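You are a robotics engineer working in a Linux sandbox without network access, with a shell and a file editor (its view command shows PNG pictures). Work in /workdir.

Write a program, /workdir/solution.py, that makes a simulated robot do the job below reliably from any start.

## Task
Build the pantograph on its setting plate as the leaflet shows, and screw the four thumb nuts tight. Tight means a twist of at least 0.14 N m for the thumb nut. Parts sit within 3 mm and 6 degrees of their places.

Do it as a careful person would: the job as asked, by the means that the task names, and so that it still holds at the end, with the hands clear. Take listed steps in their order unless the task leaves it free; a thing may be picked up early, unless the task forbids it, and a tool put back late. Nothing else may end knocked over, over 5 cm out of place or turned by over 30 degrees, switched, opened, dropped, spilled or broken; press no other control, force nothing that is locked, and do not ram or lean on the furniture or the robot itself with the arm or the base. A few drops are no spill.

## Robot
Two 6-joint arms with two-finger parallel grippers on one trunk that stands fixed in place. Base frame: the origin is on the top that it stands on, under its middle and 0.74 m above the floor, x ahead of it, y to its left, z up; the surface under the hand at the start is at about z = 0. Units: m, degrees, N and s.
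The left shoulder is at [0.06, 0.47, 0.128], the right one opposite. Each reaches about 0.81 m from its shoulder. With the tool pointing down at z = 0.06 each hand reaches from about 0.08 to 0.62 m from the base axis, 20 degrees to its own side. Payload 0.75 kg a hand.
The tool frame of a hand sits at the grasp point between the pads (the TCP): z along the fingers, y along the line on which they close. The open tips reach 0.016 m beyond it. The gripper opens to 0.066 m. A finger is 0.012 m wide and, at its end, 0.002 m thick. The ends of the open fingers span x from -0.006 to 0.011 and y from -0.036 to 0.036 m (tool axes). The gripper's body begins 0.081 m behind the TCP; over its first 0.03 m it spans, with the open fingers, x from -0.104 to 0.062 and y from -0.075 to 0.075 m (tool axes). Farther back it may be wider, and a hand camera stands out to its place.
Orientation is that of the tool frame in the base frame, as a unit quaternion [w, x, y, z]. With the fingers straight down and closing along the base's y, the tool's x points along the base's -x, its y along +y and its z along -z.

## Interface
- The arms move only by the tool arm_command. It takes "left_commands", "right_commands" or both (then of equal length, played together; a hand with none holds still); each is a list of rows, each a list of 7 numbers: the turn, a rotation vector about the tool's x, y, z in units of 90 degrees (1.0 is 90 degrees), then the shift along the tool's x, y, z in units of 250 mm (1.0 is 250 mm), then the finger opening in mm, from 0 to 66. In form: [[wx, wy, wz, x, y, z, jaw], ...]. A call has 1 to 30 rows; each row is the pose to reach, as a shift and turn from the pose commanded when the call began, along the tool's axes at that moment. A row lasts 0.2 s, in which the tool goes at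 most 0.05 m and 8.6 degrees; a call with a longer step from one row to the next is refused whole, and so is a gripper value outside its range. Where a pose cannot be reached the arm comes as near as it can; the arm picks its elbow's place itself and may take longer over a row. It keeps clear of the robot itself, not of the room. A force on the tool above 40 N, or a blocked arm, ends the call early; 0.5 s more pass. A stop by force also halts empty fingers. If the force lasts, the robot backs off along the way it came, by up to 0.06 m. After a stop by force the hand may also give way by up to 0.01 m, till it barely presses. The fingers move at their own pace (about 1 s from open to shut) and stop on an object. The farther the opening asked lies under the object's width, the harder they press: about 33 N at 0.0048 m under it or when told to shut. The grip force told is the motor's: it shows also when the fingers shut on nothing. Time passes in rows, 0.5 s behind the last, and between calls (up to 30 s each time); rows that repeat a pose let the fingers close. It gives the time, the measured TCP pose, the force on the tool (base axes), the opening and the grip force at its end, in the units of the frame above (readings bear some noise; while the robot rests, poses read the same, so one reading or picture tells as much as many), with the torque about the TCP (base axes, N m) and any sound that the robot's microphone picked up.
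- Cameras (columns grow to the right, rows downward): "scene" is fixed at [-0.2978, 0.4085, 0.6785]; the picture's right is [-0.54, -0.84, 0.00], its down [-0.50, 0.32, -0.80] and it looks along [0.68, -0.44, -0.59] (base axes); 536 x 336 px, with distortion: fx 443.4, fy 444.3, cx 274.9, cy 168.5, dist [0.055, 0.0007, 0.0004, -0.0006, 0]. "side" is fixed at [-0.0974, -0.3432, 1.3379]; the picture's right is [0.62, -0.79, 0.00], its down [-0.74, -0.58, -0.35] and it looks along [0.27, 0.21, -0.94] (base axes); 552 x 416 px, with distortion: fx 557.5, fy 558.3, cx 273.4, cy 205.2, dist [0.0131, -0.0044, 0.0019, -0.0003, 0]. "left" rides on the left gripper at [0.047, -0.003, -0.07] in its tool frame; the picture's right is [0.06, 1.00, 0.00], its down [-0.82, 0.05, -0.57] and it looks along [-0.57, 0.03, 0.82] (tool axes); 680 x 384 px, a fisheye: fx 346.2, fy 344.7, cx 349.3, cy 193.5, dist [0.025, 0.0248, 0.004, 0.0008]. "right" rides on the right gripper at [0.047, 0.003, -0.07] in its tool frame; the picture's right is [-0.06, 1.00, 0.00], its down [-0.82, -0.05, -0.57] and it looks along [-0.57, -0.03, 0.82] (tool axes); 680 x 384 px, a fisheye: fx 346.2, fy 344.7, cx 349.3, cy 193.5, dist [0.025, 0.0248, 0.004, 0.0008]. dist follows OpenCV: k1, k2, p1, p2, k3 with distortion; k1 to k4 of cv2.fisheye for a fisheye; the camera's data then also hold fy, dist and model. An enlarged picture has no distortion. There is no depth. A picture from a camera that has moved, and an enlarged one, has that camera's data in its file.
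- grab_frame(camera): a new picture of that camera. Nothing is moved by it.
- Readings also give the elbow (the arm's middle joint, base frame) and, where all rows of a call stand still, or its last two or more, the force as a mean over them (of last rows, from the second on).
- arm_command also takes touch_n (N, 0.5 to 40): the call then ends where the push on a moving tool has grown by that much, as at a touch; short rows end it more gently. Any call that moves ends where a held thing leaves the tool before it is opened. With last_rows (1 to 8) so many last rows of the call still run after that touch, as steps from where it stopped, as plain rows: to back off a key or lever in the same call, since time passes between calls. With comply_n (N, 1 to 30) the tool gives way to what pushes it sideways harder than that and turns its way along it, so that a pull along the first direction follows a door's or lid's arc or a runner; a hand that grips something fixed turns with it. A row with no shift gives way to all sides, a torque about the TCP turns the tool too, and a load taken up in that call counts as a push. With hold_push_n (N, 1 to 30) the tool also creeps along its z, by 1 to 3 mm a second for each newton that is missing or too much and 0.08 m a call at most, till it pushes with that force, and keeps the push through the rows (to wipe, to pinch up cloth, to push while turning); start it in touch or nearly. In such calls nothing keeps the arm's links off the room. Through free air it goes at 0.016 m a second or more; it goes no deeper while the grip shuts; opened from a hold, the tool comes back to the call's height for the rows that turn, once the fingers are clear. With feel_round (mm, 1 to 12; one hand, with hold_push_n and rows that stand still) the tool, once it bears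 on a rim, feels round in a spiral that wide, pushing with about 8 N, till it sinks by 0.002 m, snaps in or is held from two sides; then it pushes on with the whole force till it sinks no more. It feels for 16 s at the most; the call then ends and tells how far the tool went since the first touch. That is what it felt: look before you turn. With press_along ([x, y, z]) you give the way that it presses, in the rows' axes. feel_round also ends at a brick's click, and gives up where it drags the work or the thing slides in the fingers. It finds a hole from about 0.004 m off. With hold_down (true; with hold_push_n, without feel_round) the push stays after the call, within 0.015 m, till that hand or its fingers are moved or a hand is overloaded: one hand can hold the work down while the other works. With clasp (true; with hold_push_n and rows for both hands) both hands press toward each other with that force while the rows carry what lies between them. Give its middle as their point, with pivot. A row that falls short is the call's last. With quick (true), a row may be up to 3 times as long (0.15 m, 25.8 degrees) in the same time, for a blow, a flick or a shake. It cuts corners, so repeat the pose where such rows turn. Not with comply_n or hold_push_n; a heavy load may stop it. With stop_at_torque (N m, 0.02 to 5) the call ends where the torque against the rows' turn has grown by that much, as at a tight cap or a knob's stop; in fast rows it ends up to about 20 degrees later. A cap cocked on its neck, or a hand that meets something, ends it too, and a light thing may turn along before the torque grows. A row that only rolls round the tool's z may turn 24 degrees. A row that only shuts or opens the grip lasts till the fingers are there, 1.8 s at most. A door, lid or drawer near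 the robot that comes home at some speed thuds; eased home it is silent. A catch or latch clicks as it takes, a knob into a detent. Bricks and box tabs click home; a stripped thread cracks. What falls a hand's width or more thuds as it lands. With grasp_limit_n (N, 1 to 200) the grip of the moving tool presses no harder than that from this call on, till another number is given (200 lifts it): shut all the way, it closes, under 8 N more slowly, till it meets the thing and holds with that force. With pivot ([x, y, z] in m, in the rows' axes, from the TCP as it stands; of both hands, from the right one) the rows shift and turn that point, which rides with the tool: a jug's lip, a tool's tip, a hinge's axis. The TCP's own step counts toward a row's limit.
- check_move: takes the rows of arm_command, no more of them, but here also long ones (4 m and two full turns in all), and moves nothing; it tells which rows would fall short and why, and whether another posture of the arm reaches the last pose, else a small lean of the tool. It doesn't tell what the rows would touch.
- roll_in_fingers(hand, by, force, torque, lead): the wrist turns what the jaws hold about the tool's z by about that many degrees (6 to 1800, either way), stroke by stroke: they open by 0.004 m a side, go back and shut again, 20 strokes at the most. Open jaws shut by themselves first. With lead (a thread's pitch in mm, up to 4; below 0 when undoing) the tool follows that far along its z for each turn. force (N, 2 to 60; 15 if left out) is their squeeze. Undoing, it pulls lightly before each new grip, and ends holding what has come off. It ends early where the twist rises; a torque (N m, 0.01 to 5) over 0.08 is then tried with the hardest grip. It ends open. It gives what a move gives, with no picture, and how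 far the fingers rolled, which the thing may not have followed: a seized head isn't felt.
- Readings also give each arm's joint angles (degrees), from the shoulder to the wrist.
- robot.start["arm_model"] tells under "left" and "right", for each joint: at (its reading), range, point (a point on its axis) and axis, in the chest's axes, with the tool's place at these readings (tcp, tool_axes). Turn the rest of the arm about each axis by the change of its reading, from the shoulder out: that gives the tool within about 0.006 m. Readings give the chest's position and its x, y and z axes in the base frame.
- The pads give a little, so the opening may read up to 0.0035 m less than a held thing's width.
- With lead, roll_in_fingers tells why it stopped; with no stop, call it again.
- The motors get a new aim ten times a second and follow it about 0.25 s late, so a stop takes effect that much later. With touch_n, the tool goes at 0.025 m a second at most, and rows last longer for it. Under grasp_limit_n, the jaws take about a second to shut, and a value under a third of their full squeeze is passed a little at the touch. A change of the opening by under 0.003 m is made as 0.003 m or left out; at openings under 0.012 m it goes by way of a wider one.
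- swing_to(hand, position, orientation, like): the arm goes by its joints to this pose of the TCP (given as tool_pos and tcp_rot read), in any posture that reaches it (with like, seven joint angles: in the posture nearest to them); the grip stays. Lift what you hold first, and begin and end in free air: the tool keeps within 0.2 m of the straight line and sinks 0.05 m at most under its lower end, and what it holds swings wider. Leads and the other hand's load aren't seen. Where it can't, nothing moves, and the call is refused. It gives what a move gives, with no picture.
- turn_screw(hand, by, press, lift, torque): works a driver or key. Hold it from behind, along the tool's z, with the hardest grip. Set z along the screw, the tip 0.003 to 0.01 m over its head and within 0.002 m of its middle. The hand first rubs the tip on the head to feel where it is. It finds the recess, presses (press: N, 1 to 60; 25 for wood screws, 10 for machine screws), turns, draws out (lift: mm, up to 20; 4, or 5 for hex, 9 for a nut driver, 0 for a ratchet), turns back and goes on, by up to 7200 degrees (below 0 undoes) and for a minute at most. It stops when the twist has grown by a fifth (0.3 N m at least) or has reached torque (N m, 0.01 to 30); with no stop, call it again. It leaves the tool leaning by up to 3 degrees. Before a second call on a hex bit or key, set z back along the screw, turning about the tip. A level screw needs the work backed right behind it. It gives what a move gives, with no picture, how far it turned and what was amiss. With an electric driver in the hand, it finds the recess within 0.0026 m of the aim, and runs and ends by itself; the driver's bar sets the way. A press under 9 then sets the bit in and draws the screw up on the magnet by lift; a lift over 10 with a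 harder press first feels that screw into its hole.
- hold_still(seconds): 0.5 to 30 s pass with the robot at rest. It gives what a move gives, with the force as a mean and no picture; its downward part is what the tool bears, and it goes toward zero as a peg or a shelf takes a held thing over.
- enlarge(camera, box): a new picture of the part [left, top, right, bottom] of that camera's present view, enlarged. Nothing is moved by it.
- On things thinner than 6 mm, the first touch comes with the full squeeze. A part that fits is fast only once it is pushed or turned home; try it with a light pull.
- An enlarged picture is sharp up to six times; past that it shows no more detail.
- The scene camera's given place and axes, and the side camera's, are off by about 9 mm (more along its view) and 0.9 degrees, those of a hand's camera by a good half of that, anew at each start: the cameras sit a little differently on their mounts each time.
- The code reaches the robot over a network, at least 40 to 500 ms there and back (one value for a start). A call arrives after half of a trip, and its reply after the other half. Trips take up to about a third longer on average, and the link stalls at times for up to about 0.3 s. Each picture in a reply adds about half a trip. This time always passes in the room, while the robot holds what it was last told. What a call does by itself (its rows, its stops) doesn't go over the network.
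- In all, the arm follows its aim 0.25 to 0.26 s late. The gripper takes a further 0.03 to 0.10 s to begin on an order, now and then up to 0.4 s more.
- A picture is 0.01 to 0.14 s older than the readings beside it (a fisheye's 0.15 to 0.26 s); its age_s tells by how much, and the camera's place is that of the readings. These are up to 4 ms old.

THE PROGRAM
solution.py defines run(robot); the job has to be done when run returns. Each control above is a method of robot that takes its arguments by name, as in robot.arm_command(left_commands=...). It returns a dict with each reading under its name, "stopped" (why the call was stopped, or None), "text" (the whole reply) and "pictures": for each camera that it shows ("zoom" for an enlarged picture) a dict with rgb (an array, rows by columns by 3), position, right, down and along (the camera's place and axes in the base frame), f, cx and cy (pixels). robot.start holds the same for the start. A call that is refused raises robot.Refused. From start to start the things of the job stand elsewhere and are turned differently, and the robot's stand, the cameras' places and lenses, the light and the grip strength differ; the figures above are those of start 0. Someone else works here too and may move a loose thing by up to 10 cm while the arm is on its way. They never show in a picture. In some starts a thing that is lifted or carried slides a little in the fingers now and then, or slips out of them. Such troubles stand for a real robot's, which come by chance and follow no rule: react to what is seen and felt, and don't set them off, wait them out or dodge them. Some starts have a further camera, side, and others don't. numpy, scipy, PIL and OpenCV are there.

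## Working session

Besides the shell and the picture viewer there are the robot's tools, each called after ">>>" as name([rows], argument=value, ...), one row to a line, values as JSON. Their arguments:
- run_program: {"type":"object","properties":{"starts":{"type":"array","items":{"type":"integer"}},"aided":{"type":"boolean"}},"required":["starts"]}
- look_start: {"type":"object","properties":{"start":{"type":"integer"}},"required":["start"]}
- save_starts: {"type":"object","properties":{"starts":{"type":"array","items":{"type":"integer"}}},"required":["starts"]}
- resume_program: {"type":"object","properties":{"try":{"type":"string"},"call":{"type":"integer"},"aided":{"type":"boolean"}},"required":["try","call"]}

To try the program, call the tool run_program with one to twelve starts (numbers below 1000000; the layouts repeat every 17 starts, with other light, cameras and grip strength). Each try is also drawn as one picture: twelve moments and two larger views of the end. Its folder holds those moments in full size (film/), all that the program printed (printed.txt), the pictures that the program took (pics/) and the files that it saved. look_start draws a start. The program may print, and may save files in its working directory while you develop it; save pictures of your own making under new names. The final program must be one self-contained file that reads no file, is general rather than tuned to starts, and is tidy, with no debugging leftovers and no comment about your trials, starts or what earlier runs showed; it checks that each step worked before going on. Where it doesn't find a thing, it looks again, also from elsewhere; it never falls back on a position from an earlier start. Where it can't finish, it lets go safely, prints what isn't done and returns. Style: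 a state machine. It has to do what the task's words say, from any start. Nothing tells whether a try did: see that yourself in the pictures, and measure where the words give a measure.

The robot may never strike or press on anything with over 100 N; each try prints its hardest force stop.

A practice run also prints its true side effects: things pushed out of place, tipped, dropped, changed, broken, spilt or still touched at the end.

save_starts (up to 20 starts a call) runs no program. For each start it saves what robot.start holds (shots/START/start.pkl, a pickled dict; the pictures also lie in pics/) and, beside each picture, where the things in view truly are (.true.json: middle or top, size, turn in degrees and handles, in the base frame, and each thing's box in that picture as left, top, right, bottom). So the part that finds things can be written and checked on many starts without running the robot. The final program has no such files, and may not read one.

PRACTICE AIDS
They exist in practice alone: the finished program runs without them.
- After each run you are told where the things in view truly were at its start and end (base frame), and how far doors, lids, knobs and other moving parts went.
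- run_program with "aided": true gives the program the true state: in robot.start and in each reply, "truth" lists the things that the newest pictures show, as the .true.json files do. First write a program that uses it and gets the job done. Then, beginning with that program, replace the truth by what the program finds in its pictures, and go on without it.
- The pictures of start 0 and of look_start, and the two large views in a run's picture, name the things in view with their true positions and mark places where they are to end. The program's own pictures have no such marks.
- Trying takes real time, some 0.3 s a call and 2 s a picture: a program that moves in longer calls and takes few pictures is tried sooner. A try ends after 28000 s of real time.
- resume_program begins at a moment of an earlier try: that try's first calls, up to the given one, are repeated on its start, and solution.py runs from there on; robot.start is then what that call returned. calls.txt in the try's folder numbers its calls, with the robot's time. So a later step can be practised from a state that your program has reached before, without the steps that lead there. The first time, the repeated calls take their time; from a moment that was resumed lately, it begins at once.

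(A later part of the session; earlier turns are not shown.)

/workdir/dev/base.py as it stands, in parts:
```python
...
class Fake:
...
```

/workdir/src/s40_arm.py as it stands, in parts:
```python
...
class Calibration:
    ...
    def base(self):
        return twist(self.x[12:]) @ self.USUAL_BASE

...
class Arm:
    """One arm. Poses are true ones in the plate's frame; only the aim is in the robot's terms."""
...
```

```bash
cd /workdir; cat src/s70*.py src/s75*.py src/s90*.py
```

```text
# ---------------------------------------------------------------- planning

class Job:
    """A part's place in the pantograph; depth is how far above it the part is still free."""

    def __init__(self, name, kind, joints, z, depth):
        self.name, self.kind, self.depth = name, kind, depth * MM
        ends = np.array([JOINTS[joint] for joint in joints]) * MM
        self.seat = shift(*ends.mean(0), z * MM) @ turn("z", heading(ends[-1] - ends[0]))
        self.part, self.tries = None, 0


def leaflet_jobs():
    """The steps of the leaflet in their order."""
    return ([Job(f"post {name}", POST, name, -6, 6) for name in "BACD"]
            + [Job("long bar", LONG_BAR, ("pivot", "B"), 10, 22.5),
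               Job("short bar D-C", SHORT_BAR, "DC", 10, 22.5),
               Job("short bar A-D", SHORT_BAR, "AD", 17, 15.5),
               Job("pencil bar", PENCIL_BAR, ("B", "pencil"), 17, 15.5)]
            + [Job(f"nut {name}", NUT, name, 24, 8.5) for name in "CBDA"])


class Leg:
    """One carry: by which arm, with the tool where on the part, and to what pose of the part."""

    def __init__(self, arm, like, grasp, goal, final):
        self.arm, self.like, self.grasp, self.goal, self.final = arm, like, grasp, goal, final


def hold_cost(arm, tools, opening, obstacles):
    """What it costs an arm to stand at tool poses with its fingers round a part; inf if it can't."""
    cost = np.full(tools.shape[:-2], np.inf)
    able = (tools[..., 2, 2] < -0.55) & (np.abs(tools[..., 2, 1]) < 0.6)
    cost[able] = (arm.strain(tools[able]) + (tools[able][:, 2, 1] / 0.4) ** 2
                  + 0.3 * np.minimum(arm.strain(raised(tools[able], 0.04)), 3))
    able = np.isfinite(cost)
    hand = hand_points(opening)
    back = 0.016 - hand[:, 2]
    spare = gaps(apply(tools[able], hand), obstacles, 0.03) - np.minimum(0.1 * back, 0.012)
    tight = np.clip(1 - spare[:, back > 0].min(-1) / (6 * MM), 0, 1)
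    cost[able] += np.where(spare.min(-1) > 0.3 * MM, 3 * tight ** 2, np.inf)
    return cost


def grasp_costs(arms, kind, T, obstacles, likes):
    """Costs of holding a part at T, by [like, arm, grasp]."""
    tools = (T @ likes)[:, None] @ kind.grasps
    return np.stack([hold_cost(arm, tools, kind.opening, obstacles) + kind.grasp_costs for arm in arms], 1)


def seat_costs(arms, job, obstacles):
    """Costs of holding a part in its place; a nut has to be held straight, to be turned."""
    costs = grasp_costs(arms, job.kind, job.seat, obstacles, job.kind.likes)
    if job.kind is NUT:
        lean = angle_between(NUT.grasps[:, :3, 2], -UP)
        costs += np.where(lean < 11, lean / 4, np.inf)
    return costs


def resting_places(kind, obstacles):
    """Poses in which a part can be set down on level, free ground beside the plate."""
    x, y = (a.ravel() for a in np.meshgrid(np.arange(-0.27, 0.1, 0.02), np.arange(-0.4, 0.41, 0.02)))
    spots = np.stack([x, y, ground(np.stack([x, y], -1))], -1)
    spots = spots[spots[:, 2] < 0]
    spots = spots[np.argsort(length(spots - (-0.18, 0, TABLE)))]
    things = [(FITTINGS, np.eye(4))] + obstacles[1:]
    places = []
    for index, rest in enumerate(kind.rests[:1 if kind is POST else None]):
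        for yaw in np.arange(0, 360 if index else 360 / len(kind.likes), 15 if kind.is_bar else 30):
            T = pose(p=spots) @ turn("z", yaw) @ rest
            points = apply(T, kind.points)
            rim = points[:, :, None] + (15 if index else 6) * MM * SIDES
            free = (ground(rim) == spots[:, None, None, 2]).all((1, 2))
            free &= gaps(points, things, 0.04, floor=-1).min(-1) > 0.035
            for _ in range(4 if kind.is_bar else 12):
                if free.any():
                    places.append(T[free.argmax()])
                    free &= length(spots - spots[free.argmax()]) > 0.065
    return places


def plan(arms, part, job, obstacles):
    """The first leg of the cheapest way for a part to its place, with new grips on the way."""
    kind, regrip = part.kind, 3.0
    first = grasp_costs(arms, kind, part.T, obstacles, kind.likes)
    goals, costs = [job.seat], [seat_costs(arms, job, obstacles).min(0)]
    if (first.min(0) + costs[0]).min() > regrip + 1:
        places = resting_places(kind, obstacles)
        goals += places
        costs += [grasp_costs(arms, kind, T, obstacles, kind.likes[::len(kind.likes) // 8 or 1]).min(0)
                  for T in places]
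    costs = np.array(costs)
    legs = (costs[:, None] + costs).min((-1, -2)) + regrip
    to_go = np.r_[0, np.full(len(goals) - 1, np.inf)]
    for _ in range(3):
        to_go = np.minimum(to_go, (legs + to_go).min(-1))
    total = first.min(0) + costs + to_go[:, None, None]
    if not np.isfinite(total.min()):
        raise Mishap(f"no way to take the {kind.name} to its place")
    goal, arm, grasp = np.unravel_index(total.argmin(), total.shape)
    return Leg(arms[arm], kind.likes[first[:, arm, grasp].argmin()], kind.grasps[grasp], goals[goal], goal == 0)
# ---------------------------------------------------------------- looking and handling

def ball(middle, radius):
    return middle + radius * np.vstack([np.eye(3), -np.eye(3)])


def backed_off(tool, far):
    """The tool drawn back as steeply upward as the plane of its pads allows."""
    across = tool[:3, 1]
    return pose(p=far * unit(UP - across * (UP @ across))) @ tool


def park(arm, scene):
    rest = arm.chain.joints(hand_down((0.30, arm.side * 0.50, 0.25), 0))
    if np.abs(rest - arm.q).max() > 5:
        arm.jaw = arm.WIDEST
        travel(arm, arm.calibration.tool(rest), scene.obstacles())


def look_from(arm, scene, points, far, earlier=()):
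    """Bring the camera to see these points, if it can from another side than earlier pictures."""
    tools, cost = viewpoints(arm, points, far, scene.obstacles())
    sight = (tools @ arm.calibration.mount())[:, :3, 3] - points.mean(0)
    for view in earlier:
        cost += np.maximum(35 - angle_between(sight, view.pose[:3, 3] - points.mean(0)), 0) / 8
    arm.jaw = arm.WIDEST
    for index in np.argsort(cost)[:6]:
        try:
            return travel(arm, tools[index], scene.obstacles())
        except NoWay:
            continue
    raise NoWay(f"the {arm.name} camera cannot get a view")


def picture_of(arm, part):
    """A wide picture of a bar, or an enlarged one of a small part."""
    return arm.look(None if part.kind.is_bar else ball(part.middle, part.kind.radius + 0.008))


def refit(views, part, scene, frame, sigmas):
    """Fit a part that can only have moved a little, in the axes of a frame, from its known pose."""
    shape, others = part.kind.shape, scene.occluders(part)
    prior = (part.T, inverse(part.T) @ frame, sigmas)
    starts = [part.T, best_pose(views[0], shape, scatter(part.T, frame, sigmas, 1500), 8, others)]
    fits = [fit_shape(views, shape, T, (10, 8, 6, 4, 3, 3), others, prior) for T in starts]
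    return max(fits, key=lambda fit: fit.merit)


def sideways(arm, T):
    return length((T - arm.tool)[:2, 3])


def close_in(arm, T):
    """Come down to T in shrinking steps that mend the arm's sideways error on the way."""
    arm.slide(backed_off(T, 10 * MM))
    for height in (6, 3, 1, 0, 0, 0, 0):
        goal = backed_off(T, height * MM)
        above = arm.tool[2, 3] - goal[2, 3]
        if height == 0 and above < 0.7 * MM and sideways(arm, T) < 0.5 * MM:
            break
        arm.nudge(raised(goal, min(above, 0)))


def sink(arm, T):
    """Lower what is held to T, or till it bears on something; gives how far short that is."""
    push = 0.0
    while push < 4 * MM and arm.tool[2, 3] > T[2, 3] + 0.2 * MM:
        height = arm.tool[2, 3]
        step = np.clip(height - T[2, 3], 1 * MM, 2.5 * MM)
        arm.nudge(raised(T, height - step - T[2, 3]))
        push = max(push + step - (height - arm.tool[2, 3]), 0)
    return arm.tool[2, 3] - T[2, 3]
# ---------------------------------------------------------------- the state machine

class Builder:
    """Builds the pantograph. Each state is a method that returns the next state."""

    def __init__(self, robot):
        self.arms = [Arm(robot, name) for name in ("left", "right")]
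        self.scene, self.jobs = Scene(), leaflet_jobs()
        self.arm, self.job, self.part, self.leg = self.arms[0], None, None, None
        self.grip = None  # the tool's pose in the frame of the part that it holds
        self.mishaps = 0

    def run(self, state):
        while state:
            state = self.step(state)

    def step(self, state):
        try:
            return state()
        except Mishap as mishap:
            print(f"{state.__name__}: {mishap}")
            self.mishaps += 1
            return self.recover if self.mishaps < 4 else None

    def use(self, arm):
        if arm is not self.arm:
            park(self.arm, self.scene)
            self.arm = arm
        return arm

    def arm_to_see(self, points, far):
        costs = [viewpoints(arm, points, far, self.scene.obstacles())[1].min(initial=np.inf)
                 + (arm is not self.arm) for arm in self.arms]
        return self.arms[np.argmin(costs)] if np.isfinite(min(costs)) else None

    def find_plate(self):
        for arm in self.arms:
            arm.swing(arm.calibration.base() @ hand_down((0.30, arm.side * 0.50, 0.25), 0))
        views = []
        for arm in self.arms[::-1]:
            tour = calibrate(arm, np.eye(4))
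            arm.tint = board_tint(tour[0])
            views += tour[:4]
            if arm is not self.arm:
                park(arm, self.scene)
        self.scene.fixtures += [(robot_shape(), self.arm.calibration.base()),
                                (leaflet_slab(), find_leaflet(views) @ turn("y", 27))]
        return self.survey

    def survey(self):
        self.sweep(BARS, (0, 0.3, RAILS), 0.15)
        self.sweep((POST, NUT), (-0.06, -0.3, BOARD), 0.3)
        return self.choose

    def lacking(self, kinds):
        return [kind for kind in kinds if sum(part.kind is kind for part in self.scene.parts)
                < sum(job.kind is kind for job in self.jobs)]

    def sweep(self, kinds, focus, reach):
        """Look over the table, outward from a place, till no part of these kinds is missing."""
        x, y = (a.ravel() for a in np.meshgrid(np.arange(-0.36, 0.22, 0.03), np.arange(-0.57, 0.58, 0.03)))
        cells = np.stack([x, y, ground(np.stack([x, y], -1))], -1)
        cells = cells[(length(cells - focus) < reach) & (gaps(cells, self.scene.fixtures[1:], floor=-1) > 0.01)]
        cells, views = cells[np.argsort(length(cells - focus))], []
        while len(cells) and self.lacking(kinds):
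            patch, cells = cells[length(cells - cells[0]) < 0.14], cells[1:]
            arm = self.arm_to_see(patch, 0.27)
            try:
                look_from(self.use(arm or self.arm), self.scene, patch, 0.27)
            except NoWay:
                continue
            views.append(self.arm.look())
            sight_setting(self.arm, views[-1], self.scene.occluders()[1:])
            if kinds[0].is_bar:
                self.scene.take_in_bars(views[-3:])
            else:
                self.scene.take_in(views[-1])
            cells = cells[~self.scene.in_view(views[-1], cells)]

    def choose(self):
        """Take up the first step that is not done, with the handiest part for it."""
        job = next((job for job in self.jobs if not job.part), None)
        if not job:
            return self.retire
        if job is not self.job:
            self.job, self.part = job, None
        if self.part not in self.scene.loose(job.kind):
            if not self.scene.loose(job.kind):
                return self.search
            self.part = min(self.scene.loose(job.kind), key=self.effort)
        return self.inspect

    def effort(self, part):
        obstacles = self.scene.obstacles(part)
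        costs = grasp_costs(self.arms, part.kind, part.T, obstacles, part.kind.likes).min(0)
        direct = (costs + seat_costs(self.arms, self.job, obstacles).min(0)).min()
        return min(direct, 5 + costs.min(), 12) + 4 * part.failures + length(part.middle - self.job.seat[:3, 3])

    def search(self):
        self.sweep((self.job.kind,), self.part.middle if self.part else (0, 0, 0), 1.0)
        if not self.scene.loose(self.job.kind):
            raise Mishap(f"no {self.job.kind.name} to be seen")
        return self.choose

    def inspect(self):
        """Find the chosen part's pose from two sides and plan its way."""
        part, scene, views = self.part, self.scene, []
        fars = (0.24, 0.22) if part.kind.is_bar else (0.19, 0.15)
        arm = self.use(self.arm_to_see(part.points, fars[0]) or self.arm)
        for far in fars:
            look_from(arm, scene, part.points, far, views)
            if not views and not part.kind.is_bar:
                scene.take_in(arm.look())
                if part not in scene.parts:
                    return self.search
            views.append(arm.look(None if part.kind.is_bar else ball(part.middle, 0.035)))
        if part.kind.is_bar:
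            fit = fit_bar(views, part.kind, part.T, scene.occluders(part))
        else:
            fit = locate(views, part.kind, part.middle, scene.occluders(part))
        if fit.support < 0.55:
            scene.parts.remove(part)
            return self.search
        part.T = at_rest(part.kind, fit.T)
        self.leg = plan(self.arms, part, self.job, scene.obstacles(part))
        return self.pick

    def pick(self):
        part, leg = self.part, self.leg
        arm, kind = self.use(leg.arm), part.kind
        arm.jaw = kind.opening
        travel(arm, backed_off(part.T @ leg.like @ leg.grasp, 0.04), self.scene.obstacles())
        fit = refit([picture_of(arm, part)], part, self.scene, pose(p=part.middle),
                    spread((0.3, 0.3, 0.5 if kind.is_bar else 3), (2, 2, 0.2)))
        if fit.support < 0.5:
            raise Mishap(f"the {kind.name} is no longer where it was")
        part.T = fit.T
        close_in(arm, part.T @ leg.like @ leg.grasp)
        arm.set_jaw(0)
        if not -4 * MM < arm.width - kind.width < 2 * MM:
            raise Mishap(f"the fingers did not close on the {kind.name}")
        self.grip = inverse(part.T @ leg.like) @ arm.tool
        self.grip = leg.grasp @ twist(untwist(inverse(leg.grasp) @ self.grip) * (0, 1, 0, 1, 0, 1))
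        arm.slide(backed_off(arm.tool, 0.03))
        return self.carry

    def goal(self):
        """The tool pose that brings the held part to the end of its leg."""
        kind = self.part.kind
        tools = self.leg.goal @ kind.likes @ self.grip
        cost = hold_cost(self.arm, tools, kind.opening, self.scene.obstacles(self.part))
        cost = np.minimum(cost, 8 + self.arm.strain(tools))
        if not np.isfinite(cost.min()):
            raise Mishap(f"the {kind.name} cannot be put there as it is held")
        return tools[(cost + length(self.arm.calibration.joints(tools) - self.arm.q) / 300).argmin()]

    def sight_grip(self):
        """See how the part sits in the fingers now; gives how far it has slid."""
        arm, part = self.arm, self.part
        part.T = arm.tool @ inverse(self.grip)
        sigmas = spread((0.3, 2, 0.3), (2, 0.3, 1)) if part.kind.is_bar else spread((0.7, 6, 0.7), (2, 0.3, 2))
        fit = refit([picture_of(arm, part)], part, self.scene, arm.tool @ shift(z=0.011), sigmas)
        if fit.support < 0.5 or arm.width < part.kind.width - 5 * MM:
            raise Mishap(f"the {part.kind.name} is not in the fingers as it should be")
        slid = length(apply(fit.T, part.kind.points) - part.points).max()
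        part.T, self.grip = fit.T, inverse(fit.T) @ arm.tool
        return slid

    def carry(self):
        depth = self.job.depth if self.leg.final else 0
        load = apply(inverse(self.grip), self.part.kind.points)
        travel(self.arm, raised(self.goal(), depth + 0.025), self.scene.obstacles(self.part), load)
        self.sight_grip()
        return self.seat if self.leg.final else self.set_down

    def set_down(self):
        self.arm.slide(raised(self.goal(), 5 * MM))
        sink(self.arm, raised(self.goal(), -0.5 * MM))
        self.let_go()
        return self.choose

    def let_go(self):
        arm, part = self.arm, self.part
        part.T, self.grip = arm.tool @ inverse(self.grip), None
        arm.guess_aim()
        arm.set_jaw(part.kind.opening)
        arm.slide(backed_off(arm.tool, 0.04))

    def seat(self):
        arm, job = self.arm, self.job
        for x, y in ((0, 0), (0, 0), (1.5, 0), (-1.5, 0), (0, 1.5), (0, -1.5)):
            goal = shift(x * MM, y * MM) @ self.goal()
            close_in(arm, raised(goal, job.depth + 2 * MM))
            if job.kind is NUT:
                return self.screw_on
            if sink(arm, goal) < 2 * MM:
                self.let_go()
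                return self.verify
            arm.slide(raised(goal, job.depth + 0.02))
            self.sight_grip()
        raise Mishap(f"the {job.name} does not go into its place")

    def verify(self):
        """Look at the part that was let go in its place."""
        part, job, views = self.part, self.job, []
        seats = job.seat @ part.kind.likes
        part.T = seat = seats[distance(seats, part.T)[1].argmin()]
        for far in (0.22, 0.22) if part.kind.is_bar else (0.15, 0.15):
            look_from(self.arm, self.scene, part.points, far, views)
            views.append(picture_of(self.arm, part))
        fit = refit(views, part, self.scene, seat, spread(3, 2))
        part.T = fit.T
        far, turned = distance(seat, fit.T)
        if fit.support < 0.55 or far > 2 * MM or turned > 4:
            raise Mishap(f"the {job.name} does not sit in its place")
        job.part, part.job = part, job.name
        return self.choose

    def screw_on(self):
        return None

    def recover(self):
        if self.grip is not None:
            return None
        self.arm.set_jaw(self.part.kind.opening)
        self.arm.slide(backed_off(self.arm.tool, 0.03))
        return self.choose

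    def retire(self):
        park(self.arm, self.scene)


def run(robot):
    builder = Builder(robot)
    builder.run(builder.find_plate)
```

```bash
cd /workdir; cat dev/h.py dev/x.py dev/e1.py; cat dev/base.py
```

```text
# ---- development harness: logging, overlays, state snapshots for resume_program
import pickle, time, glob, io, os, json
np.set_printoptions(precision=2, suppress=True, linewidth=200)
class DEV:
    t = 0.0; calls = 0; n = 0; stop = None; state = ''; last = None; fine = True; pics = True; cpu = time.process_time()
def log(*a): print('[%5.0f #%d]' % (DEV.t, DEV.calls), *a, flush=True)
class Proxy:
    def __init__(s, real): s.real = real; s.start = real.start; s.Refused = real.Refused
    def __getattr__(s, n):
        def f(**k):
            r = getattr(s.real, n)(**k); DEV.calls += 1; DEV.t = r.get('time_s', DEV.t); DEV.last = r; return r
        return f
def _names():
    return {id(v): k for k, v in globals().items() if isinstance(v, (type, Kind, Shape))}
def snapshot(b, state):
    names = _names()
    class P(pickle.Pickler):
        def persistent_id(s, o):
            if isinstance(o, Proxy): return 'robot'
            if isinstance(o, type) and o.__name__ in globals() and globals()[o.__name__] is o and o.__module__ == Arm.__module__: return o.__name__
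            if isinstance(o, (Kind, Shape)): return names.get(id(o))
    with open('state_%04d_%s.pkl' % (DEV.calls, state), 'wb') as f:
        pickle.dump((DEV.t, DEV.calls, state, [a.q for a in b.arms]), f); P(f).dump(b)
def restore(robot):
    t = robot.start['time_s']; qs = [Arm.__new__(Arm) for _ in 'lr']; best = None
    for a, n in zip(qs, ('left', 'right')): a.name = n
    for f in glob.glob('/workdir/runs/*/state_*.pkl') + glob.glob('/workdir/runs/*/*/state_*.pkl'):
        h = pickle.load(open(f, 'rb'))
        if abs(h[0] - t) < 0.06:
            class U(pickle.Unpickler):
                def persistent_load(s, p): return robot if p == 'robot' else globals()[p]
            fh = open(f, 'rb'); pickle.load(fh); b = U(fh).load(); e = 0
            for a in b.arms: q = a.q; a.take(robot.start); e += np.abs(a.q - q).max()
            key = (round(e, 1), -os.path.getmtime(f))
            if best is None or key < best[0]: best = (key, b, h, f)
    DEV.t, DEV.calls = best[2][:2]; log('restored', best[3], 'joint diff', best[0][0])
    return best[1], best[2][2]
def overlay(views, shape, T, others, tag):
    if not DEV.pics: return
    ims = []
    for v in views:
        im = (255 * (v.rgb[:, :, ::-1] / 255.) ** .7).astype(np.uint8).copy()
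        rows = visible_edges(v, shape, T, others); uv, _ = project_edges(v, T, rows)
        for p, ok in zip(uv, v.shows(uv)):
            if ok: cv2.circle(im, tuple(int(round(a * 16)) for a in p), 12 if v.fisheye else 22, (0, 255, 0), -1, cv2.LINE_AA, 4)
        ims.append(cv2.resize(im, None, fx=480 / im.shape[0], fy=480 / im.shape[0], interpolation=cv2.INTER_AREA))
    cv2.imwrite('o%04d_%s_%s.jpg' % (DEV.calls, DEV.state, tag), np.hstack(ims))
def show(T): return '%s %s' % (T[:3, 3] * 1e3, np.degrees(rotvec(T[:3, :3])))
def keep(views, **k):
    if DEV.pics: pickle.dump(dict(views=[{**v.__dict__, 'blurred': {}, 'hidden': np.packbits(v.hidden), 'rgb': cv2.imencode('.png', v.rgb)[1]} for v in views], **k), open('v%04d_%s.pkl' % (DEV.calls, DEV.state), 'wb'))
def parts_of(scene): return [(p.kind.name, p.T, p.job) for p in scene.parts]
_refit, _locate, _nudge, _plan, _step, _fit_bar, _sink, _close_in = refit, locate, Arm.nudge, plan, Builder.step, fit_bar, sink, close_in
def refit(views, part, scene, frame, sigmas, *a, **k):
    f = _refit(views, part, scene, frame, sigmas, *a, **k); d = untwist(inverse(frame) @ f.T @ inverse(part.T) @ frame)
    log('  refit', part.kind.name, 'sup %.2f n %d' % (f.support, f.count), 'moved', d[3:] * 1e3, np.degrees(d[:3]))
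    keep(views, kind=part.kind.name, T=part.T, frame=frame, sigmas=sigmas, parts=parts_of(scene), fit=f.T)
    overlay(views, part.kind.shape, f.T, scene.occluders(part), 'refit'); return f
def locate(views, kind, point, others):
    f = _locate(views, kind, point, others)
    log('  locate', kind.name, 'sup %.2f n %d' % (f.support, f.count), 'at', apply(f.T, kind.middle) * 1e3, 'tilt %.1f gap %.1f' % (angle_between(f.T[:3, 2], UP), hovering(kind, f.T) * 1e3))
    keep(views, kind=kind.name, point=point, parts=parts_of(DEV.b.scene), fit=f.T)
    overlay(views, kind.shape, f.T, others, 'locate'); return f
def nudge(arm, T, *a, **k):
    _nudge(arm, T, *a, **k); DEV.trace.append('%.1f,%.1f,%.1f' % tuple((arm.tool[:3, 3] - DEV.goal[:3, 3]) * 1e3))
DEV.trace = []; DEV.goal = np.eye(4)
def traced(f):
    def g(arm, T, *a, **k):
        DEV.goal = T; DEV.trace = []; r = f(arm, T, *a, **k)
        log('  ' + f.__name__, ' '.join(DEV.trace), 'rot', np.degrees(rotvec(arm.tool[:3, :3] @ T[:3, :3].T)), 'F', DEV.last[arm.name + '_contact_force']); return r
    return g
Arm.nudge = nudge; sink = traced(_sink); close_in = traced(_close_in)
def plan(arms, part, job, obstacles):
    l = _plan(arms, part, job, obstacles); t = part.T @ l.like @ l.grasp
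    log('  plan', job.name, l.arm.name, 'part', show(part.T), 'lean %.0f' % angle_between(t[:3, 2], -UP), 'FINAL' if l.final else 'to ' + show(l.goal)); return l
def step(b, state):
    DEV.state = state.__name__; DEV.b = b
    if DEV.calls: snapshot(b, DEV.state)
    if DEV.stop and DEV.stop(b, DEV.state): log('dev stop'); return None
    log(DEV.state, b.job.name if b.job else '', b.arm.name, 'w %.1f' % (b.arm.width * 1e3)); r = _step(b, state)
    if DEV.state in ('survey', 'search'):
        for p in b.scene.parts: log('    ', p.kind.name, p.middle * 1e3, 'tilt %.0f' % angle_between(p.T[:3, 2], UP), p.job or '')
    return r
Builder.step = step
def run(robot):
    robot = Proxy(robot)
    if robot.start['time_s'] > 0: b, state = restore(robot)
    else: b, state = Builder(robot), 'find_plate'
    b.run(getattr(b, getattr(DEV, 'first', state)))
    log('end; cpu %.0f' % (time.process_time() - DEV.cpu))
DEV.stop = lambda b, s: b.job and b.job.kind is not POST
import pickle
np.set_printoptions(precision=2, suppress=True, linewidth=250)
def run(robot):
    a = Arm(robot, 'right'); log = []
    at = np.array(robot.start['arm_model']['right']['at']); off = np.delete(at, 2) - a.q
    f = open('out.txt', 'w')
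    def go(q, tag):
        T = a.chain.forward(q); x, y, z, w = Rotation.from_matrix(T[:3, :3]).as_quat()
        try: r = a.take(robot.swing_to(hand='right', position=T[:3, 3].tolist(), orientation=[w, x, y, z], like=np.insert(q + off, 2, 0).tolist()))
        except robot.Refused as e: print(tag, 'refused', e, file=f); return
        if not log: print(r['text'], file=f)
        log.append((tag, a.q - q, np.r_[R @ (a.chain.forward(a.q) - T0)[:3, 3] * 1e3], r['time_s'], r['right_contact_force']))
    T0 = hand_down((0.36, -0.03, 0.10), 0); q0 = a.chain.joints(T0); R = turn('z', -q0[0])[:3, :3]
    Q = lambda r, t, z: a.chain.joints(pose(p=R.T @ np.array([r, t, z]) * 1e-3) @ T0)
    for i in range(3): go(q0, 'first')
    for i in range(8): go(Q(0, 0, 30), 'up'); go(q0, 'down')
    for i in range(24): go(Q(0, 0, -.5 * i), 'z.5')
    for i in range(24): go(Q(-.25 * i, 0, -11.5), 'r.25')
    for i in range(16): go(Q(-5.75, .25 * i, -11.5), 't.25')
    for z in (-30, -40, -50, -55): go(Q(0, 0, z), 'low')
    for tag in dict.fromkeys(l[0] for l in log):
        print(tag, file=f); print(np.array([np.r_[l[1][:5], l[2], l[3], l[4][1]] for l in log if l[0] == tag]).T, file=f)
import numpy as np, cv2, glob, pickle, json, time, os, sys, copy
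from scipy.spatial.transform import Rotation
from scipy.optimize import least_squares
np.set_printoptions(precision=2,suppress=True,linewidth=200)
def load(*names):
    for n in names:
        f=glob.glob(f'/workdir/src/{n}*.py')[0]; exec(compile(open(f).read(),f,'exec'),globals())
load(*[os.path.basename(f)[:3] for f in sorted(glob.glob('/workdir/src/s[0-8]*.py'))])
def pic(view,z=1,g=.7):
    im=(255*(view.rgb[:,:,::-1]/255.)**g).astype(np.uint8)
    if z!=1: im=cv2.resize(im,None,fx=z,fy=z,interpolation=cv2.INTER_CUBIC)
    return np.ascontiguousarray(im)
def draw(view,shape,T,others=(),im=None,col=(0,255,0),z=1,r=14):
    if im is None: im=pic(view,z)
    rows=visible_edges(view,shape,T,others); uv,n=project_edges(view,T,rows)
    for p,ok in zip(uv,view.shows(uv)):
        if ok: cv2.circle(im,tuple(int(round(((a+.5)*z-.5)*16)) for a in p),r,col,-1,cv2.LINE_AA,4)
    return im
def sheet(ims,cols,size=None,f='/workdir/tmp/a.png'):
    if size: ims=[cv2.resize(i,size,interpolation=cv2.INTER_AREA) for i in ims]
    ims=list(ims)+[np.zeros_like(ims[0])]*(-len(ims)%cols)
    cv2.imwrite(f,np.vstack([np.hstack(ims[i:i+cols]) for i in range(0,len(ims),cols)]))
def label(im,t,y=16,s=.5): cv2.putText(im,t,(4,y),0,s,(0,0,0),3); cv2.putText(im,t,(4,y),0,s,(255,255,255),1); return im
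class Fake:
    def __init__(s,n=0): s.start=pickle.load(open(f'/workdir/shots/{n}/start.pkl','rb'))
def unstrip(d):
    v=View.__new__(View); v.__dict__.update(d); v.blurred={}; return v
def dataset(path):
    d=pickle.load(open(f'/workdir/runs/{path}/log.pkl','rb'))
    for e in d['log']:
        v=unstrip(e['view']); v.rgb=cv2.imdecode(v.rgb,1); v.hidden=np.zeros(v.rgb.shape[:2],np.uint8); e['v']=v
    return d
def calibrated(path):
    d=dataset(path); r=pickle.load(open(f'/workdir/runs/{path}/recal.pkl','rb')); d['W']=r['W']
    for e,(P,T) in zip(d['log'],r['poses']):
        e['v'].pose=P; e['tool']=T
        for s in (-1,1): e['v'].hide(apply(T,finger_outline(e['width'],s)),.006)
    return d
SETS=['010_start52','010_start70','011_start34','011_start88','011_start142','011_start161','011_start236']
```

```bash
cd /workdir; cat runs/017_start7/out.txt | cut -c1-260; ls runs/012_start7 | head -80
```

```text
time_s: 1.2
left_tool_pos: [0.3974, 0.2575, 0.2206]
left_tcp_rot: [-0.007, 0.002, 1.0, 0.005]
left_contact_force: [-0.6, -0.4, -0.8]
left_torque: [0.0, -0.03, 0.0]
left_grip_width: 0.066
left_grip_force: 0.1
left_joint angles: [32.2, 8.2, 0.0, 81.0, 0.0, 91.7, 32.0]
left_elbow: [0.1459, 0.416, 0.4158]
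right_tool_pos: [0.3589, -0.0316, 0.097]
right_tcp_rot: [-0.003, 0.0, 1.0, -0.004]
right_contact_force: [1.3, 1.4, 3.4]
right_torque: [-0.18, 0.18, -0.02]
right_grip_width: 0.066
right_grip_force: 0.0
right_joint angles: [55.7, 38.7, 0.0, 56.7, 0.0, 85.2, 55.6]
right_elbow: [0.1921, -0.2768, 0.3249]
chest position: [-0.0, -0.0001, 0.1281]
chest axes: [[1.0, 0.0, 0.0], [0.0, 1.0, 0.0], [0.0, 0.0, 1.0]]
first
[[-0.01 -0.05 -0.05]
 [ 0.09  0.21  0.21]
 [ 0.42  0.43  0.43]
 [ 0.03  0.12  0.12]
 [ 0.06 -0.01 -0.01]
 [-1.94 -1.8  -1.8 ]
 [ 0.01 -0.02 -0.02]
 [-3.   -4.2  -4.2 ]
 [ 1.2   2.    2.7 ]
 [ 1.4  -0.3  -0.3 ]]
up
[[ -0.02  -0.06  -0.04  -0.02   0.01  -0.01  -0.02  -0.03]
 [  0.55   0.56   0.68   0.66   0.69   0.76   0.68   0.64]
 [  1.29   1.54   1.14   1.36   1.09   1.06   1.37   1.42]
 [ -0.01   0.08   0.02   0.02  -0.08   0.02   0.02   0.02]
 [ -0.6   -0.79  -0.43  -0.62  -0.45  -0.42  -0.66  -0.66]
 [ -2.49  -2.72  -2.58  -2.69  -2.33  -2.3   -2.61  -2.77]
 [ -0.25  -0.28  -0.3   -0.14  -0.13   0.    -0.08  -0.19]
 [ 18.2   16.8   17.7   16.8   17.9   17.4   16.5   16.7 ]
 [  3.6    5.3    7.1    8.8   10.6   12.3   14.1   15.8 ]
 [-10.2   -9.    -9.9   -8.8  -10.2   -9.7   -9.    -9.5 ]]
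down
[[ 0.01 -0.    0.03 -0.01 -0.01 -0.05 -0.02 -0.02]
 [ 0.43  0.3   0.34  0.44  0.37  0.38  0.43  0.31]
 [-0.2   0.09  0.03  0.05 -0.08 -0.02 -0.1   0.16]
 [-0.04  0.03 -0.07  0.06  0.03  0.12  0.12  0.03]
 [ 0.43  0.18  0.14  0.25  0.29  0.28  0.3   0.1 ]
 [-0.94 -1.14 -0.78 -1.28 -0.86 -1.08 -0.89 -1.16]
 [-0.04  0.07  0.08  0.1   0.02 -0.01  0.24 -0.07]
 [-3.   -3.3  -3.3  -4.3  -3.   -3.4  -3.5  -3.7 ]
 [ 4.5   6.2   8.    9.7  11.4  13.2  14.9  16.7 ]
 [ 1.6   1.2   0.2   2.6   2.    1.4   1.9   2.4 ]]
z.5
[[ -0.01  -0.01   0.01   0.01  -0.01  -0.01  -0.01  -0.01  -0.01  -0.04  -0.04  -0.04  -0.01  -0.01   0.04   0.04   0.01   0.01   0.05   0.05   0.04   0.04   0.02   0.02]
 [  0.28   0.27   0.32   0.31   0.32   0.31   0.3    0.31   0.3    0.27   0.26   0.26   0.28   0.26   0.36   0.34   0.38   0.36   0.36   0.34   0.38   0.36   0.37   0.32]
 [  0.27   0.2    0.29   0.22   0.33   0.27   0.19   0.25   0.18   0.25   0.18   0.18   0.28   0.2    0.27   0.2    0.06  -0.01   0.33   0.26   0.18   0.12   0.09   0.43]
 [  0.03   0.03   0.03   0.03   0.03   0.03   0.03   0.03   0.03   0.09   0.09   0.09   0.03   0.03  -0.04  -0.04   0.03   0.03  -0.04  -0.04  -0.04  -0.04  -0.04  -0.04]
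 [  0.02   0.11  -0.04   0.05  -0.08  -0.01   0.08   0.01   0.1   -0.04   0.04   0.04   0.02   0.11   0.04   0.13   0.14   0.22  -0.02   0.07   0.12   0.18   0.21  -0.08]
 [ -1.3   -1.3   -1.19  -1.19  -1.22  -1.22  -1.22  -1.22  -1.22  -1.03  -1.03  -1.03  -1.36  -1.36  -1.47  -1.47  -0.97  -0.97  -1.53  -1.53  -1.39  -1.39  -1.36  -1.72]
 [ -0.04  -0.04   0.15   0.15   0.02   0.02   0.02   0.02   0.02  -0.09  -0.09  -0.09   0.04   0.04   0.21   0.21   0.18   0.18   0.29   0.29   0.26   0.26   0.04   0.04]
 [ -4.    -4.    -5.5   -5.5   -6.7   -6.8   -6.8   -7.7   -7.7   -8.3   -8.3   -8.8  -10.   -10.   -11.7  -11.7  -11.8  -11.8  -14.   -14.   -14.4  -14.5  -14.9  -16.7 ]
 [ 17.4   18.2   19.    19.7   20.5   21.3   22.    22.8   23.6   24.3   25.1   25.8   26.6   27.4   28.1   28.9   29.6   30.4   31.2   31.9   32.7   33.5   34.2   35.  ]
 [  3.2    2.7    2.3    1.8    2.5    1.4    2.6    1.2    1.2    1.3    1.1    0.8    1.2    2.6   -2.2   -2.3    1.4    1.1    2.9    2.5   -0.8   -1.1   -0.7    3.  ]]
r.25
[[  0.02   0.02   0.02   0.02   0.02   0.02   0.04   0.03   0.03   0.03   0.02   0.02   0.02   0.01   0.01   0.01   0.01   0.02   0.02   0.02   0.02   0.04   0.04   0.06]
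 [  0.33   0.39   0.45   0.63   0.69   0.73   0.76   0.8    0.86   0.92   1.01   1.08   1.14   1.19   1.24   1.3    1.37   1.51   1.57   1.63   1.69   1.66   1.72   1.85]
 [  0.44   0.33   0.21   0.21   0.1    0.02   0.29   0.22   0.1   -0.01   0.3    0.19   0.07   0.21   0.15   0.05  -0.06   0.3    0.19   0.08  -0.03   0.29   0.18   0.15]
 [ -0.04  -0.04  -0.04  -0.01  -0.01  -0.01  -0.04  -0.04  -0.04  -0.04  -0.01  -0.01  -0.01   0.02   0.02   0.02   0.02   0.01   0.01   0.01   0.01  -0.05  -0.05  -0.08]
 [ -0.1   -0.05   0.    -0.01   0.04   0.07   0.03   0.07   0.11   0.16  -0.07  -0.02   0.03  -0.01   0.01   0.04   0.09   0.     0.05   0.1    0.15  -0.04   0.01   0.16]
 [ -1.72  -1.72  -1.72  -2.05  -2.05  -2.14  -3.41  -3.5   -3.5   -3.5   -4.3   -4.3   -4.3   -5.08  -5.16  -5.16  -5.16  -6.8   -6.8   -6.8   -6.8   -7.74  -7.74  -8.52]
 [  0.04   0.04   0.04   0.17   0.17   0.12   0.21   0.16   0.16   0.16   0.09   0.09   0.09   0.17   0.11   0.11   0.11   0.21   0.21   0.21   0.21   0.17   0.17   0.25]
 [-16.8  -16.8  -16.8  -18.4  -18.4  -18.4  -20.   -20.   -20.   -20.   -22.4  -22.4  -22.4  -23.6  -23.7  -23.8  -23.8  -26.9  -26.9  -26.9  -26.9  -28.2  -28.2  -29.2 ]
 [ 35.8   36.5   37.3   38.    38.8   39.6   40.3   41.1   41.9   42.6   43.4   44.1   44.9   45.7   46.4   47.2   48.    48.7   49.5   50.2   51.    51.8   52.5   53.3 ]
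 [  2.8    3.7    3.3    3.8    4.1    4.1    6.4    5.1    5.2    5.     7.     3.9    5.     8.4    6.3    8.8    8.3   11.6    9.8   10.9   11.3   11.8   11.2   13.  ]]
t.25
[[  0.06   0.03   0.    -0.02  -0.05  -0.08  -0.07  -0.1   -0.13  -0.15  -0.15  -0.17  -0.07  -0.08  -0.11  -0.13]
 [  1.85   1.85   1.85   1.85   1.85   1.85   1.84   1.84   1.84   1.84   1.83   1.83   1.8    1.8    1.8    1.8 ]
 [  0.15   0.15   0.15   0.15   0.15   0.15   0.21   0.21   0.21   0.21   0.29   0.29   0.34   0.32   0.33   0.33]
 [ -0.08  -0.08  -0.08  -0.08  -0.08  -0.08  -0.08  -0.08  -0.08  -0.08  -0.08  -0.08  -0.08  -0.08  -0.08  -0.08]
 [  0.16   0.16   0.16   0.16   0.16   0.16   0.12   0.12   0.12   0.11   0.03   0.03   0.03   0.03   0.03   0.03]
 [ -8.52  -8.52  -8.52  -8.52  -8.52  -8.52  -8.6   -8.6   -8.6   -8.6   -8.69  -8.69  -8.81  -8.79  -8.79  -8.79]
 [  0.25   0.25   0.25   0.25   0.25   0.25   0.55   0.55   0.55   0.55   0.85   0.85   2.1    2.24   2.24   2.24]
 [-29.2  -29.2  -29.2  -29.2  -29.2  -29.2  -29.4  -29.4  -29.4  -29.4  -29.8  -29.8  -29.7  -29.7  -29.7  -29.7 ]
 [ 54.1   54.8   55.6   56.4   57.1   57.9   58.6   59.4   60.2   60.9   61.7   62.5   63.2   64.    64.7   65.5 ]
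 [ 12.6   12.4   13.4   10.     9.7   10.    12.9   13.4   13.5   13.5   13.5   13.6   10.5   11.4   10.5   11.3 ]]
low
[[  0.23   0.16   0.17   0.12]
 [  0.29   0.21   0.18   0.37]
 [  0.49   0.18   0.31   0.13]
 [ -0.07   0.09   0.09   0.12]
 [  0.14   0.08  -0.02   0.13]
 [ -2.96  -1.38  -1.66  -1.65]
 [  1.86   1.84   1.9    1.54]
 [-35.2  -42.9  -53.3  -59.1 ]
 [ 66.3   67.1   67.9   68.7 ]
 [ -2.9    2.9    1.7    1.4 ]]
calls.txt
film
film.png
o0069_inspect_locate.jpg
o0072_pick_refit.jpg
o0080_carry_refit.jpg
o0092_seat_refit.jpg
o0101_seat_refit.jpg
o0112_seat_refit.jpg
o0125_seat_refit.jpg
o0138_seat_refit.jpg
o0159_verify_refit.jpg
o0166_inspect_locate.jpg
o0168_pick_refit.jpg
o0180_carry_refit.jpg
o0197_verify_refit.jpg
o0205_inspect_locate.jpg
o0209_pick_refit.jpg
o0221_carry_refit.jpg
o0234_seat_refit.jpg
o0249_verify_refit.jpg
o0256_inspect_locate.jpg
o0263_pick_refit.jpg
o0275_carry_refit.jpg
o0296_verify_refit.jpg
o0304_inspect_locate.jpg
o0306_pick_refit.jpg
o0318_carry_refit.jpg
o0329_seat_refit.jpg
o0341_seat_refit.jpg
o0354_seat_refit.jpg
o0369_seat_refit.jpg
o0384_verify_refit.jpg
o0393_inspect_locate.jpg
o0401_inspect_locate.jpg
o0409_inspect_locate.jpg
o0415_inspect_locate.jpg
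o0426_inspect_locate.jpg
o0432_inspect_locate.jpg
o0437_inspect_locate.jpg
o0445_inspect_locate.jpg
o0451_inspect_locate.jpg
o0456_inspect_locate.jpg
o0462_inspect_locate.jpg
o0468_inspect_locate.jpg
o0476_inspect_locate.jpg
o0481_inspect_locate.jpg
o0487_inspect_locate.jpg
o0493_inspect_locate.jpg
o0499_inspect_locate.jpg
o0504_inspect_locate.jpg
o0509_inspect_locate.jpg
o0515_inspect_locate.jpg
o0521_inspect_locate.jpg
o0526_inspect_locate.jpg
o0531_inspect_locate.jpg
o0537_inspect_locate.jpg
o0542_inspect_locate.jpg
o0547_inspect_locate.jpg
o0552_inspect_locate.jpg
o0558_inspect_locate.jpg
o0565_inspect_locate.jpg
o0578_inspect_locate.jpg
o0583_inspect_locate.jpg
o0591_inspect_locate.jpg
o0597_inspect_locate.jpg
o0602_inspect_locate.jpg
o0607_inspect_locate.jpg
o0613_inspect_locate.jpg
o0621_inspect_locate.jpg
o0626_inspect_locate.jpg
o0632_inspect_locate.jpg
o0637_inspect_locate.jpg
o0643_inspect_locate.jpg
o0649_inspect_locate.jpg
o0655_inspect_locate.jpg
o0660_inspect_locate.jpg
o0666_inspect_locate.jpg
o0674_inspect_locate.jpg
o0680_inspect_locate.jpg
```

```bash
cd /workdir; cat > dev/t.py <<'EOF'
exec(open('/workdir/dev/base.py').read())
np.set_printoptions(precision=3)
print(Fake(0).start['arm_model']['right'])
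for n in (0,1,2,3,4,5,6,7):
    for s in ('left','right'):
        f=Fake(n); a=Arm(f,s); m=f.start['arm_model'][s]
        print(n,s,np.delete(m['at'],2)-a.q, a.chain.links, np.array(f.start[s+'_joint angles'])-m['at'])
EOF
python3 dev/t.py; ls runs/012_start7/state* | head -30; head -30 runs/012_start7/printed.txt | cut -c1-220
```

```text
{'at': [40.61, 6.54, 0.0, 83.25, -0.02, 91.11, 40.28], 'range': [[-175.0, 175.0], [-104.0, 70.0], [0.0, 0.0], [2.0, 178.0], [-175.0, 175.0], [-105.0, 126.0], [-175.0, 175.0]], 'point': [[0.06, -0.47, -0.048], [0.06, -0.47, 0.0], [0.06, -0.47, 0.0], [0.1309, -0.4092, 0.2913], [0.2827, -0.2791, 0.292], [0.3586, -0.214, 0.2924], [0.3574, -0.2151, 0.1876]], 'axis': [[0.0, 0.0, 1.0], [-0.6509, 0.7592, 0.0], [0.0, 0.0, 0.0], [-0.6509, 0.7592, 0.0], [0.7592, 0.6509, 0.0035], [-0.6509, 0.7592, -0.0004], [-0.0117, -0.0106, -0.9999]], 'slides': [False, False, False, False, False, False, False], 'tcp': [0.3564, -0.2161, 0.0926], 'tool_axes': [[-0.9999, -0.0049, 0.0109], [-0.0051, 0.9999, -0.0105], [-0.0109, -0.0106, -0.9999]]}
0 left [103.9    78.922  11.054   0.046   0.131 103.372] [0.306 0.3   0.2  ] [-0.05  0.04  0.    0.02 -0.04  0.   -0.05]
0 right [-0.081 78.772 11.265  0.043  0.056 -0.066] [0.306 0.3   0.2  ] [-0.01 -0.04  0.    0.05  0.02 -0.01  0.02]
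1 left [104.262  78.811  11.168   0.13    0.035 103.796] [0.306 0.3   0.2  ] [-0.02  0.01  0.    0.01  0.02  0.01  0.03]
1 right [-0.06  78.805 11.171  0.097  0.051 -0.079] [0.306 0.3   0.2  ] [0.03 0.04 0.   0.   0.05 0.02 0.01]
2 left [84.392 78.79  11.193 -0.022  0.108 83.706] [0.306 0.3   0.2  ] [ 0.03  0.05  0.    0.02 -0.02  0.03 -0.03]
2 right [ 0.007 78.76  11.297  0.049 -0.022 -0.006] [0.306 0.3   0.2  ] [-0.05  0.01  0.   -0.05 -0.03  0.02  0.01]
3 left [102.58   78.785  11.159   0.034   0.102 101.742] [0.306 0.3   0.2  ] [ 0.03 -0.05  0.    0.   -0.02  0.01  0.01]
3 right [ 0.033 78.851 11.099  0.003  0.055 -0.008] [0.306 0.3   0.2  ] [-0.05 -0.04  0.   -0.03 -0.05  0.01  0.01]
4 left [43.86  78.86  11.1   -0.092  0.104 43.787] [0.306 0.3   0.2  ] [-0.03 -0.02  0.    0.03  0.03 -0.04  0.04]
4 right [-0.056 78.774 11.206  0.136  0.038  0.012] [0.306 0.3   0.2  ] [-0.02 -0.03  0.    0.01  0.03 -0.01 -0.01]
5 left [75.047 78.801 11.208 -0.067  0.046 74.775] [0.306 0.3   0.2  ] [-0.03 -0.03  0.    0.    0.03 -0.02  0.02]
5 right [ 0.016 78.753 11.293 -0.005 -0.069 -0.007] [0.306 0.3   0.2  ] [ 0.05 -0.04  0.    0.05 -0.03 -0.01  0.02]
6 left [99.116 78.878 11.092 -0.131  0.06  98.797] [0.306 0.3   0.2  ] [ 0.05 -0.03  0.    0.05  0.03  0.03  0.03]
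6 right [-0.03  78.779 11.213  0.065  0.084 -0.   ] [0.306 0.3   0.2  ] [ 0.02  0.01  0.   -0.05  0.02  0.04  0.03]
7 left [64.468 78.699 11.3   -0.11  -0.014 63.843] [0.306 0.3   0.2  ] [-0.03 -0.05  0.    0.    0.05 -0.02  0.05]
7 right [-0.042 78.804 11.157  0.083  0.086 -0.055] [0.306 0.3   0.2  ] [-0.02  0.02  0.   -0.01  0.01  0.02  0.02]
runs/012_start7/state_0048_survey.pkl
runs/012_start7/state_0063_choose.pkl
runs/012_start7/state_0063_inspect.pkl
runs/012_start7/state_0069_pick.pkl
runs/012_start7/state_0078_carry.pkl
runs/012_start7/state_0080_seat.pkl
runs/012_start7/state_0154_verify.pkl
runs/012_start7/state_0159_choose.pkl
runs/012_start7/state_0159_inspect.pkl
runs/012_start7/state_0166_pick.pkl
runs/012_start7/state_0177_carry.pkl
runs/012_start7/state_0180_seat.pkl
runs/012_start7/state_0192_verify.pkl
runs/012_start7/state_0197_recover.pkl
runs/012_start7/state_0199_choose.pkl
runs/012_start7/state_0199_inspect.pkl
runs/012_start7/state_0205_pick.pkl
runs/012_start7/state_0219_carry.pkl
runs/012_start7/state_0221_seat.pkl
runs/012_start7/state_0244_verify.pkl
runs/012_start7/state_0249_choose.pkl
runs/012_start7/state_0249_inspect.pkl
runs/012_start7/state_0256_pick.pkl
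runs/012_start7/state_0273_carry.pkl
runs/012_start7/state_0275_seat.pkl
runs/012_start7/state_0291_verify.pkl
runs/012_start7/state_0296_recover.pkl
runs/012_start7/state_0298_choose.pkl
runs/012_start7/state_0298_inspect.pkl
runs/012_start7/state_0304_pick.pkl
[    0 #0] find_plate  left w 66.0
[   92 #48] survey  left w 66.0
[  124 #63]      long bar [ -0.11 330.6   12.88] tilt 1 
[  124 #63]      pencil bar [-12.09 282.35  13.14] tilt 1 
[  124 #63]      short bar [ -0.13 378.99  12.47] tilt 0 
[  124 #63]      post [   7.92 -229.82   -2.38] tilt 1 
[  124 #63]      post [ -16.1  -376.45   -2.38] tilt 5 
[  124 #63]      post [-144.3  -235.46   -2.64] tilt 24 
[  124 #63]      nut [  25.86 -384.24   -6.26] tilt 10 
[  124 #63]      nut [ -92.93 -375.15   -5.48] tilt 6 
[  124 #63]      nut [  67.28 -203.45   -7.37] tilt 6 
[  124 #63]      nut [-202.7  -269.52  -14.56] tilt 31 
[  124 #63]      post [ 142.57 -380.51  -11.79] tilt 39 
[  124 #63] choose  right w 66.0
[  124 #63] inspect post B right w 66.0
[  134 #69]   locate post sup 0.67 n 363 at [   8.68 -231.46   -1.59] tilt 0.5 gap 0.3
[  134 #69]   plan post B right part [   8.68 -231.46  -12.  ] [-0.    0.   25.14] lean 20 FINAL
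[  134 #69] pick post B right w 66.0
[  143 #72]   refit post sup 0.83 n 152 moved [0.12 1.46 0.15] [-0.03  0.04 -0.17]
[  146 #76]   close_in -0.5,0.3,7.0 -0.0,0.8,3.0 0.1,0.3,0.0 rot [0.06 0.3  0.02] F [-0.6, -0.7, 1.4]
[  149 #78] carry post B right w 20.7
[  153 #80]   refit post sup 0.85 n 114 moved [ 0.13  0.47 -0.17] [ 0.6   0.37 -0.  ]
[  153 #80] seat post B right w 20.7
[  159 #88]   close_in -0.5,0.1,3.1 0.2,-0.4,2.5 1.0,-1.6,-0.1 1.0,-0.0,-1.0 1.3,0.3,-1.8 1.3,0.4,-1.8 1.1,0.2,-1.8 rot [ 0.45 -0.44 -0.34] F [13.0, 12.9, 5.8]
[  161 #90]   sink -2.4,-0.9,5.8 -1.6,0.8,5.4 rot [-0.13  0.23  0.02] F [-1.0, -2.0, 3.2]
[  162 #92]   refit post sup 0.82 n 114 moved [ 0.01 -0.    0.02] [ 0.19 -0.18  0.06]
[  166 #97]   close_in 0.4,0.4,8.4 1.3,-1.1,4.8 -0.5,-0.5,-3.6 0.1,-0.4,-0.7 rot [-0.02  0.05 -0.45] F [-5.8, -7.1, -3.6]
[  168 #99]   sink -0.2,0.0,8.7 0.4,0.6,9.1 rot [ 0.22 -0.3   0.15] F [-6.3, -7.3, -1.4]
[  169 #101]   refit post sup 0.84 n 114 moved [ 0.07  0.02 -0.2 ] [-0.12  0.33  0.13]
[  175 #108]   close_in -1.4,1.0,5.7 0.2,-0.6,4.3 0.1,-0.6,0.9 1.1,0.1,-0.8 0.6,-1.0,3.0 0.1,-0.2,0.7 rot [ 0.06 -0.16  0.16] F [8.7, 10.2, 1.0]
```

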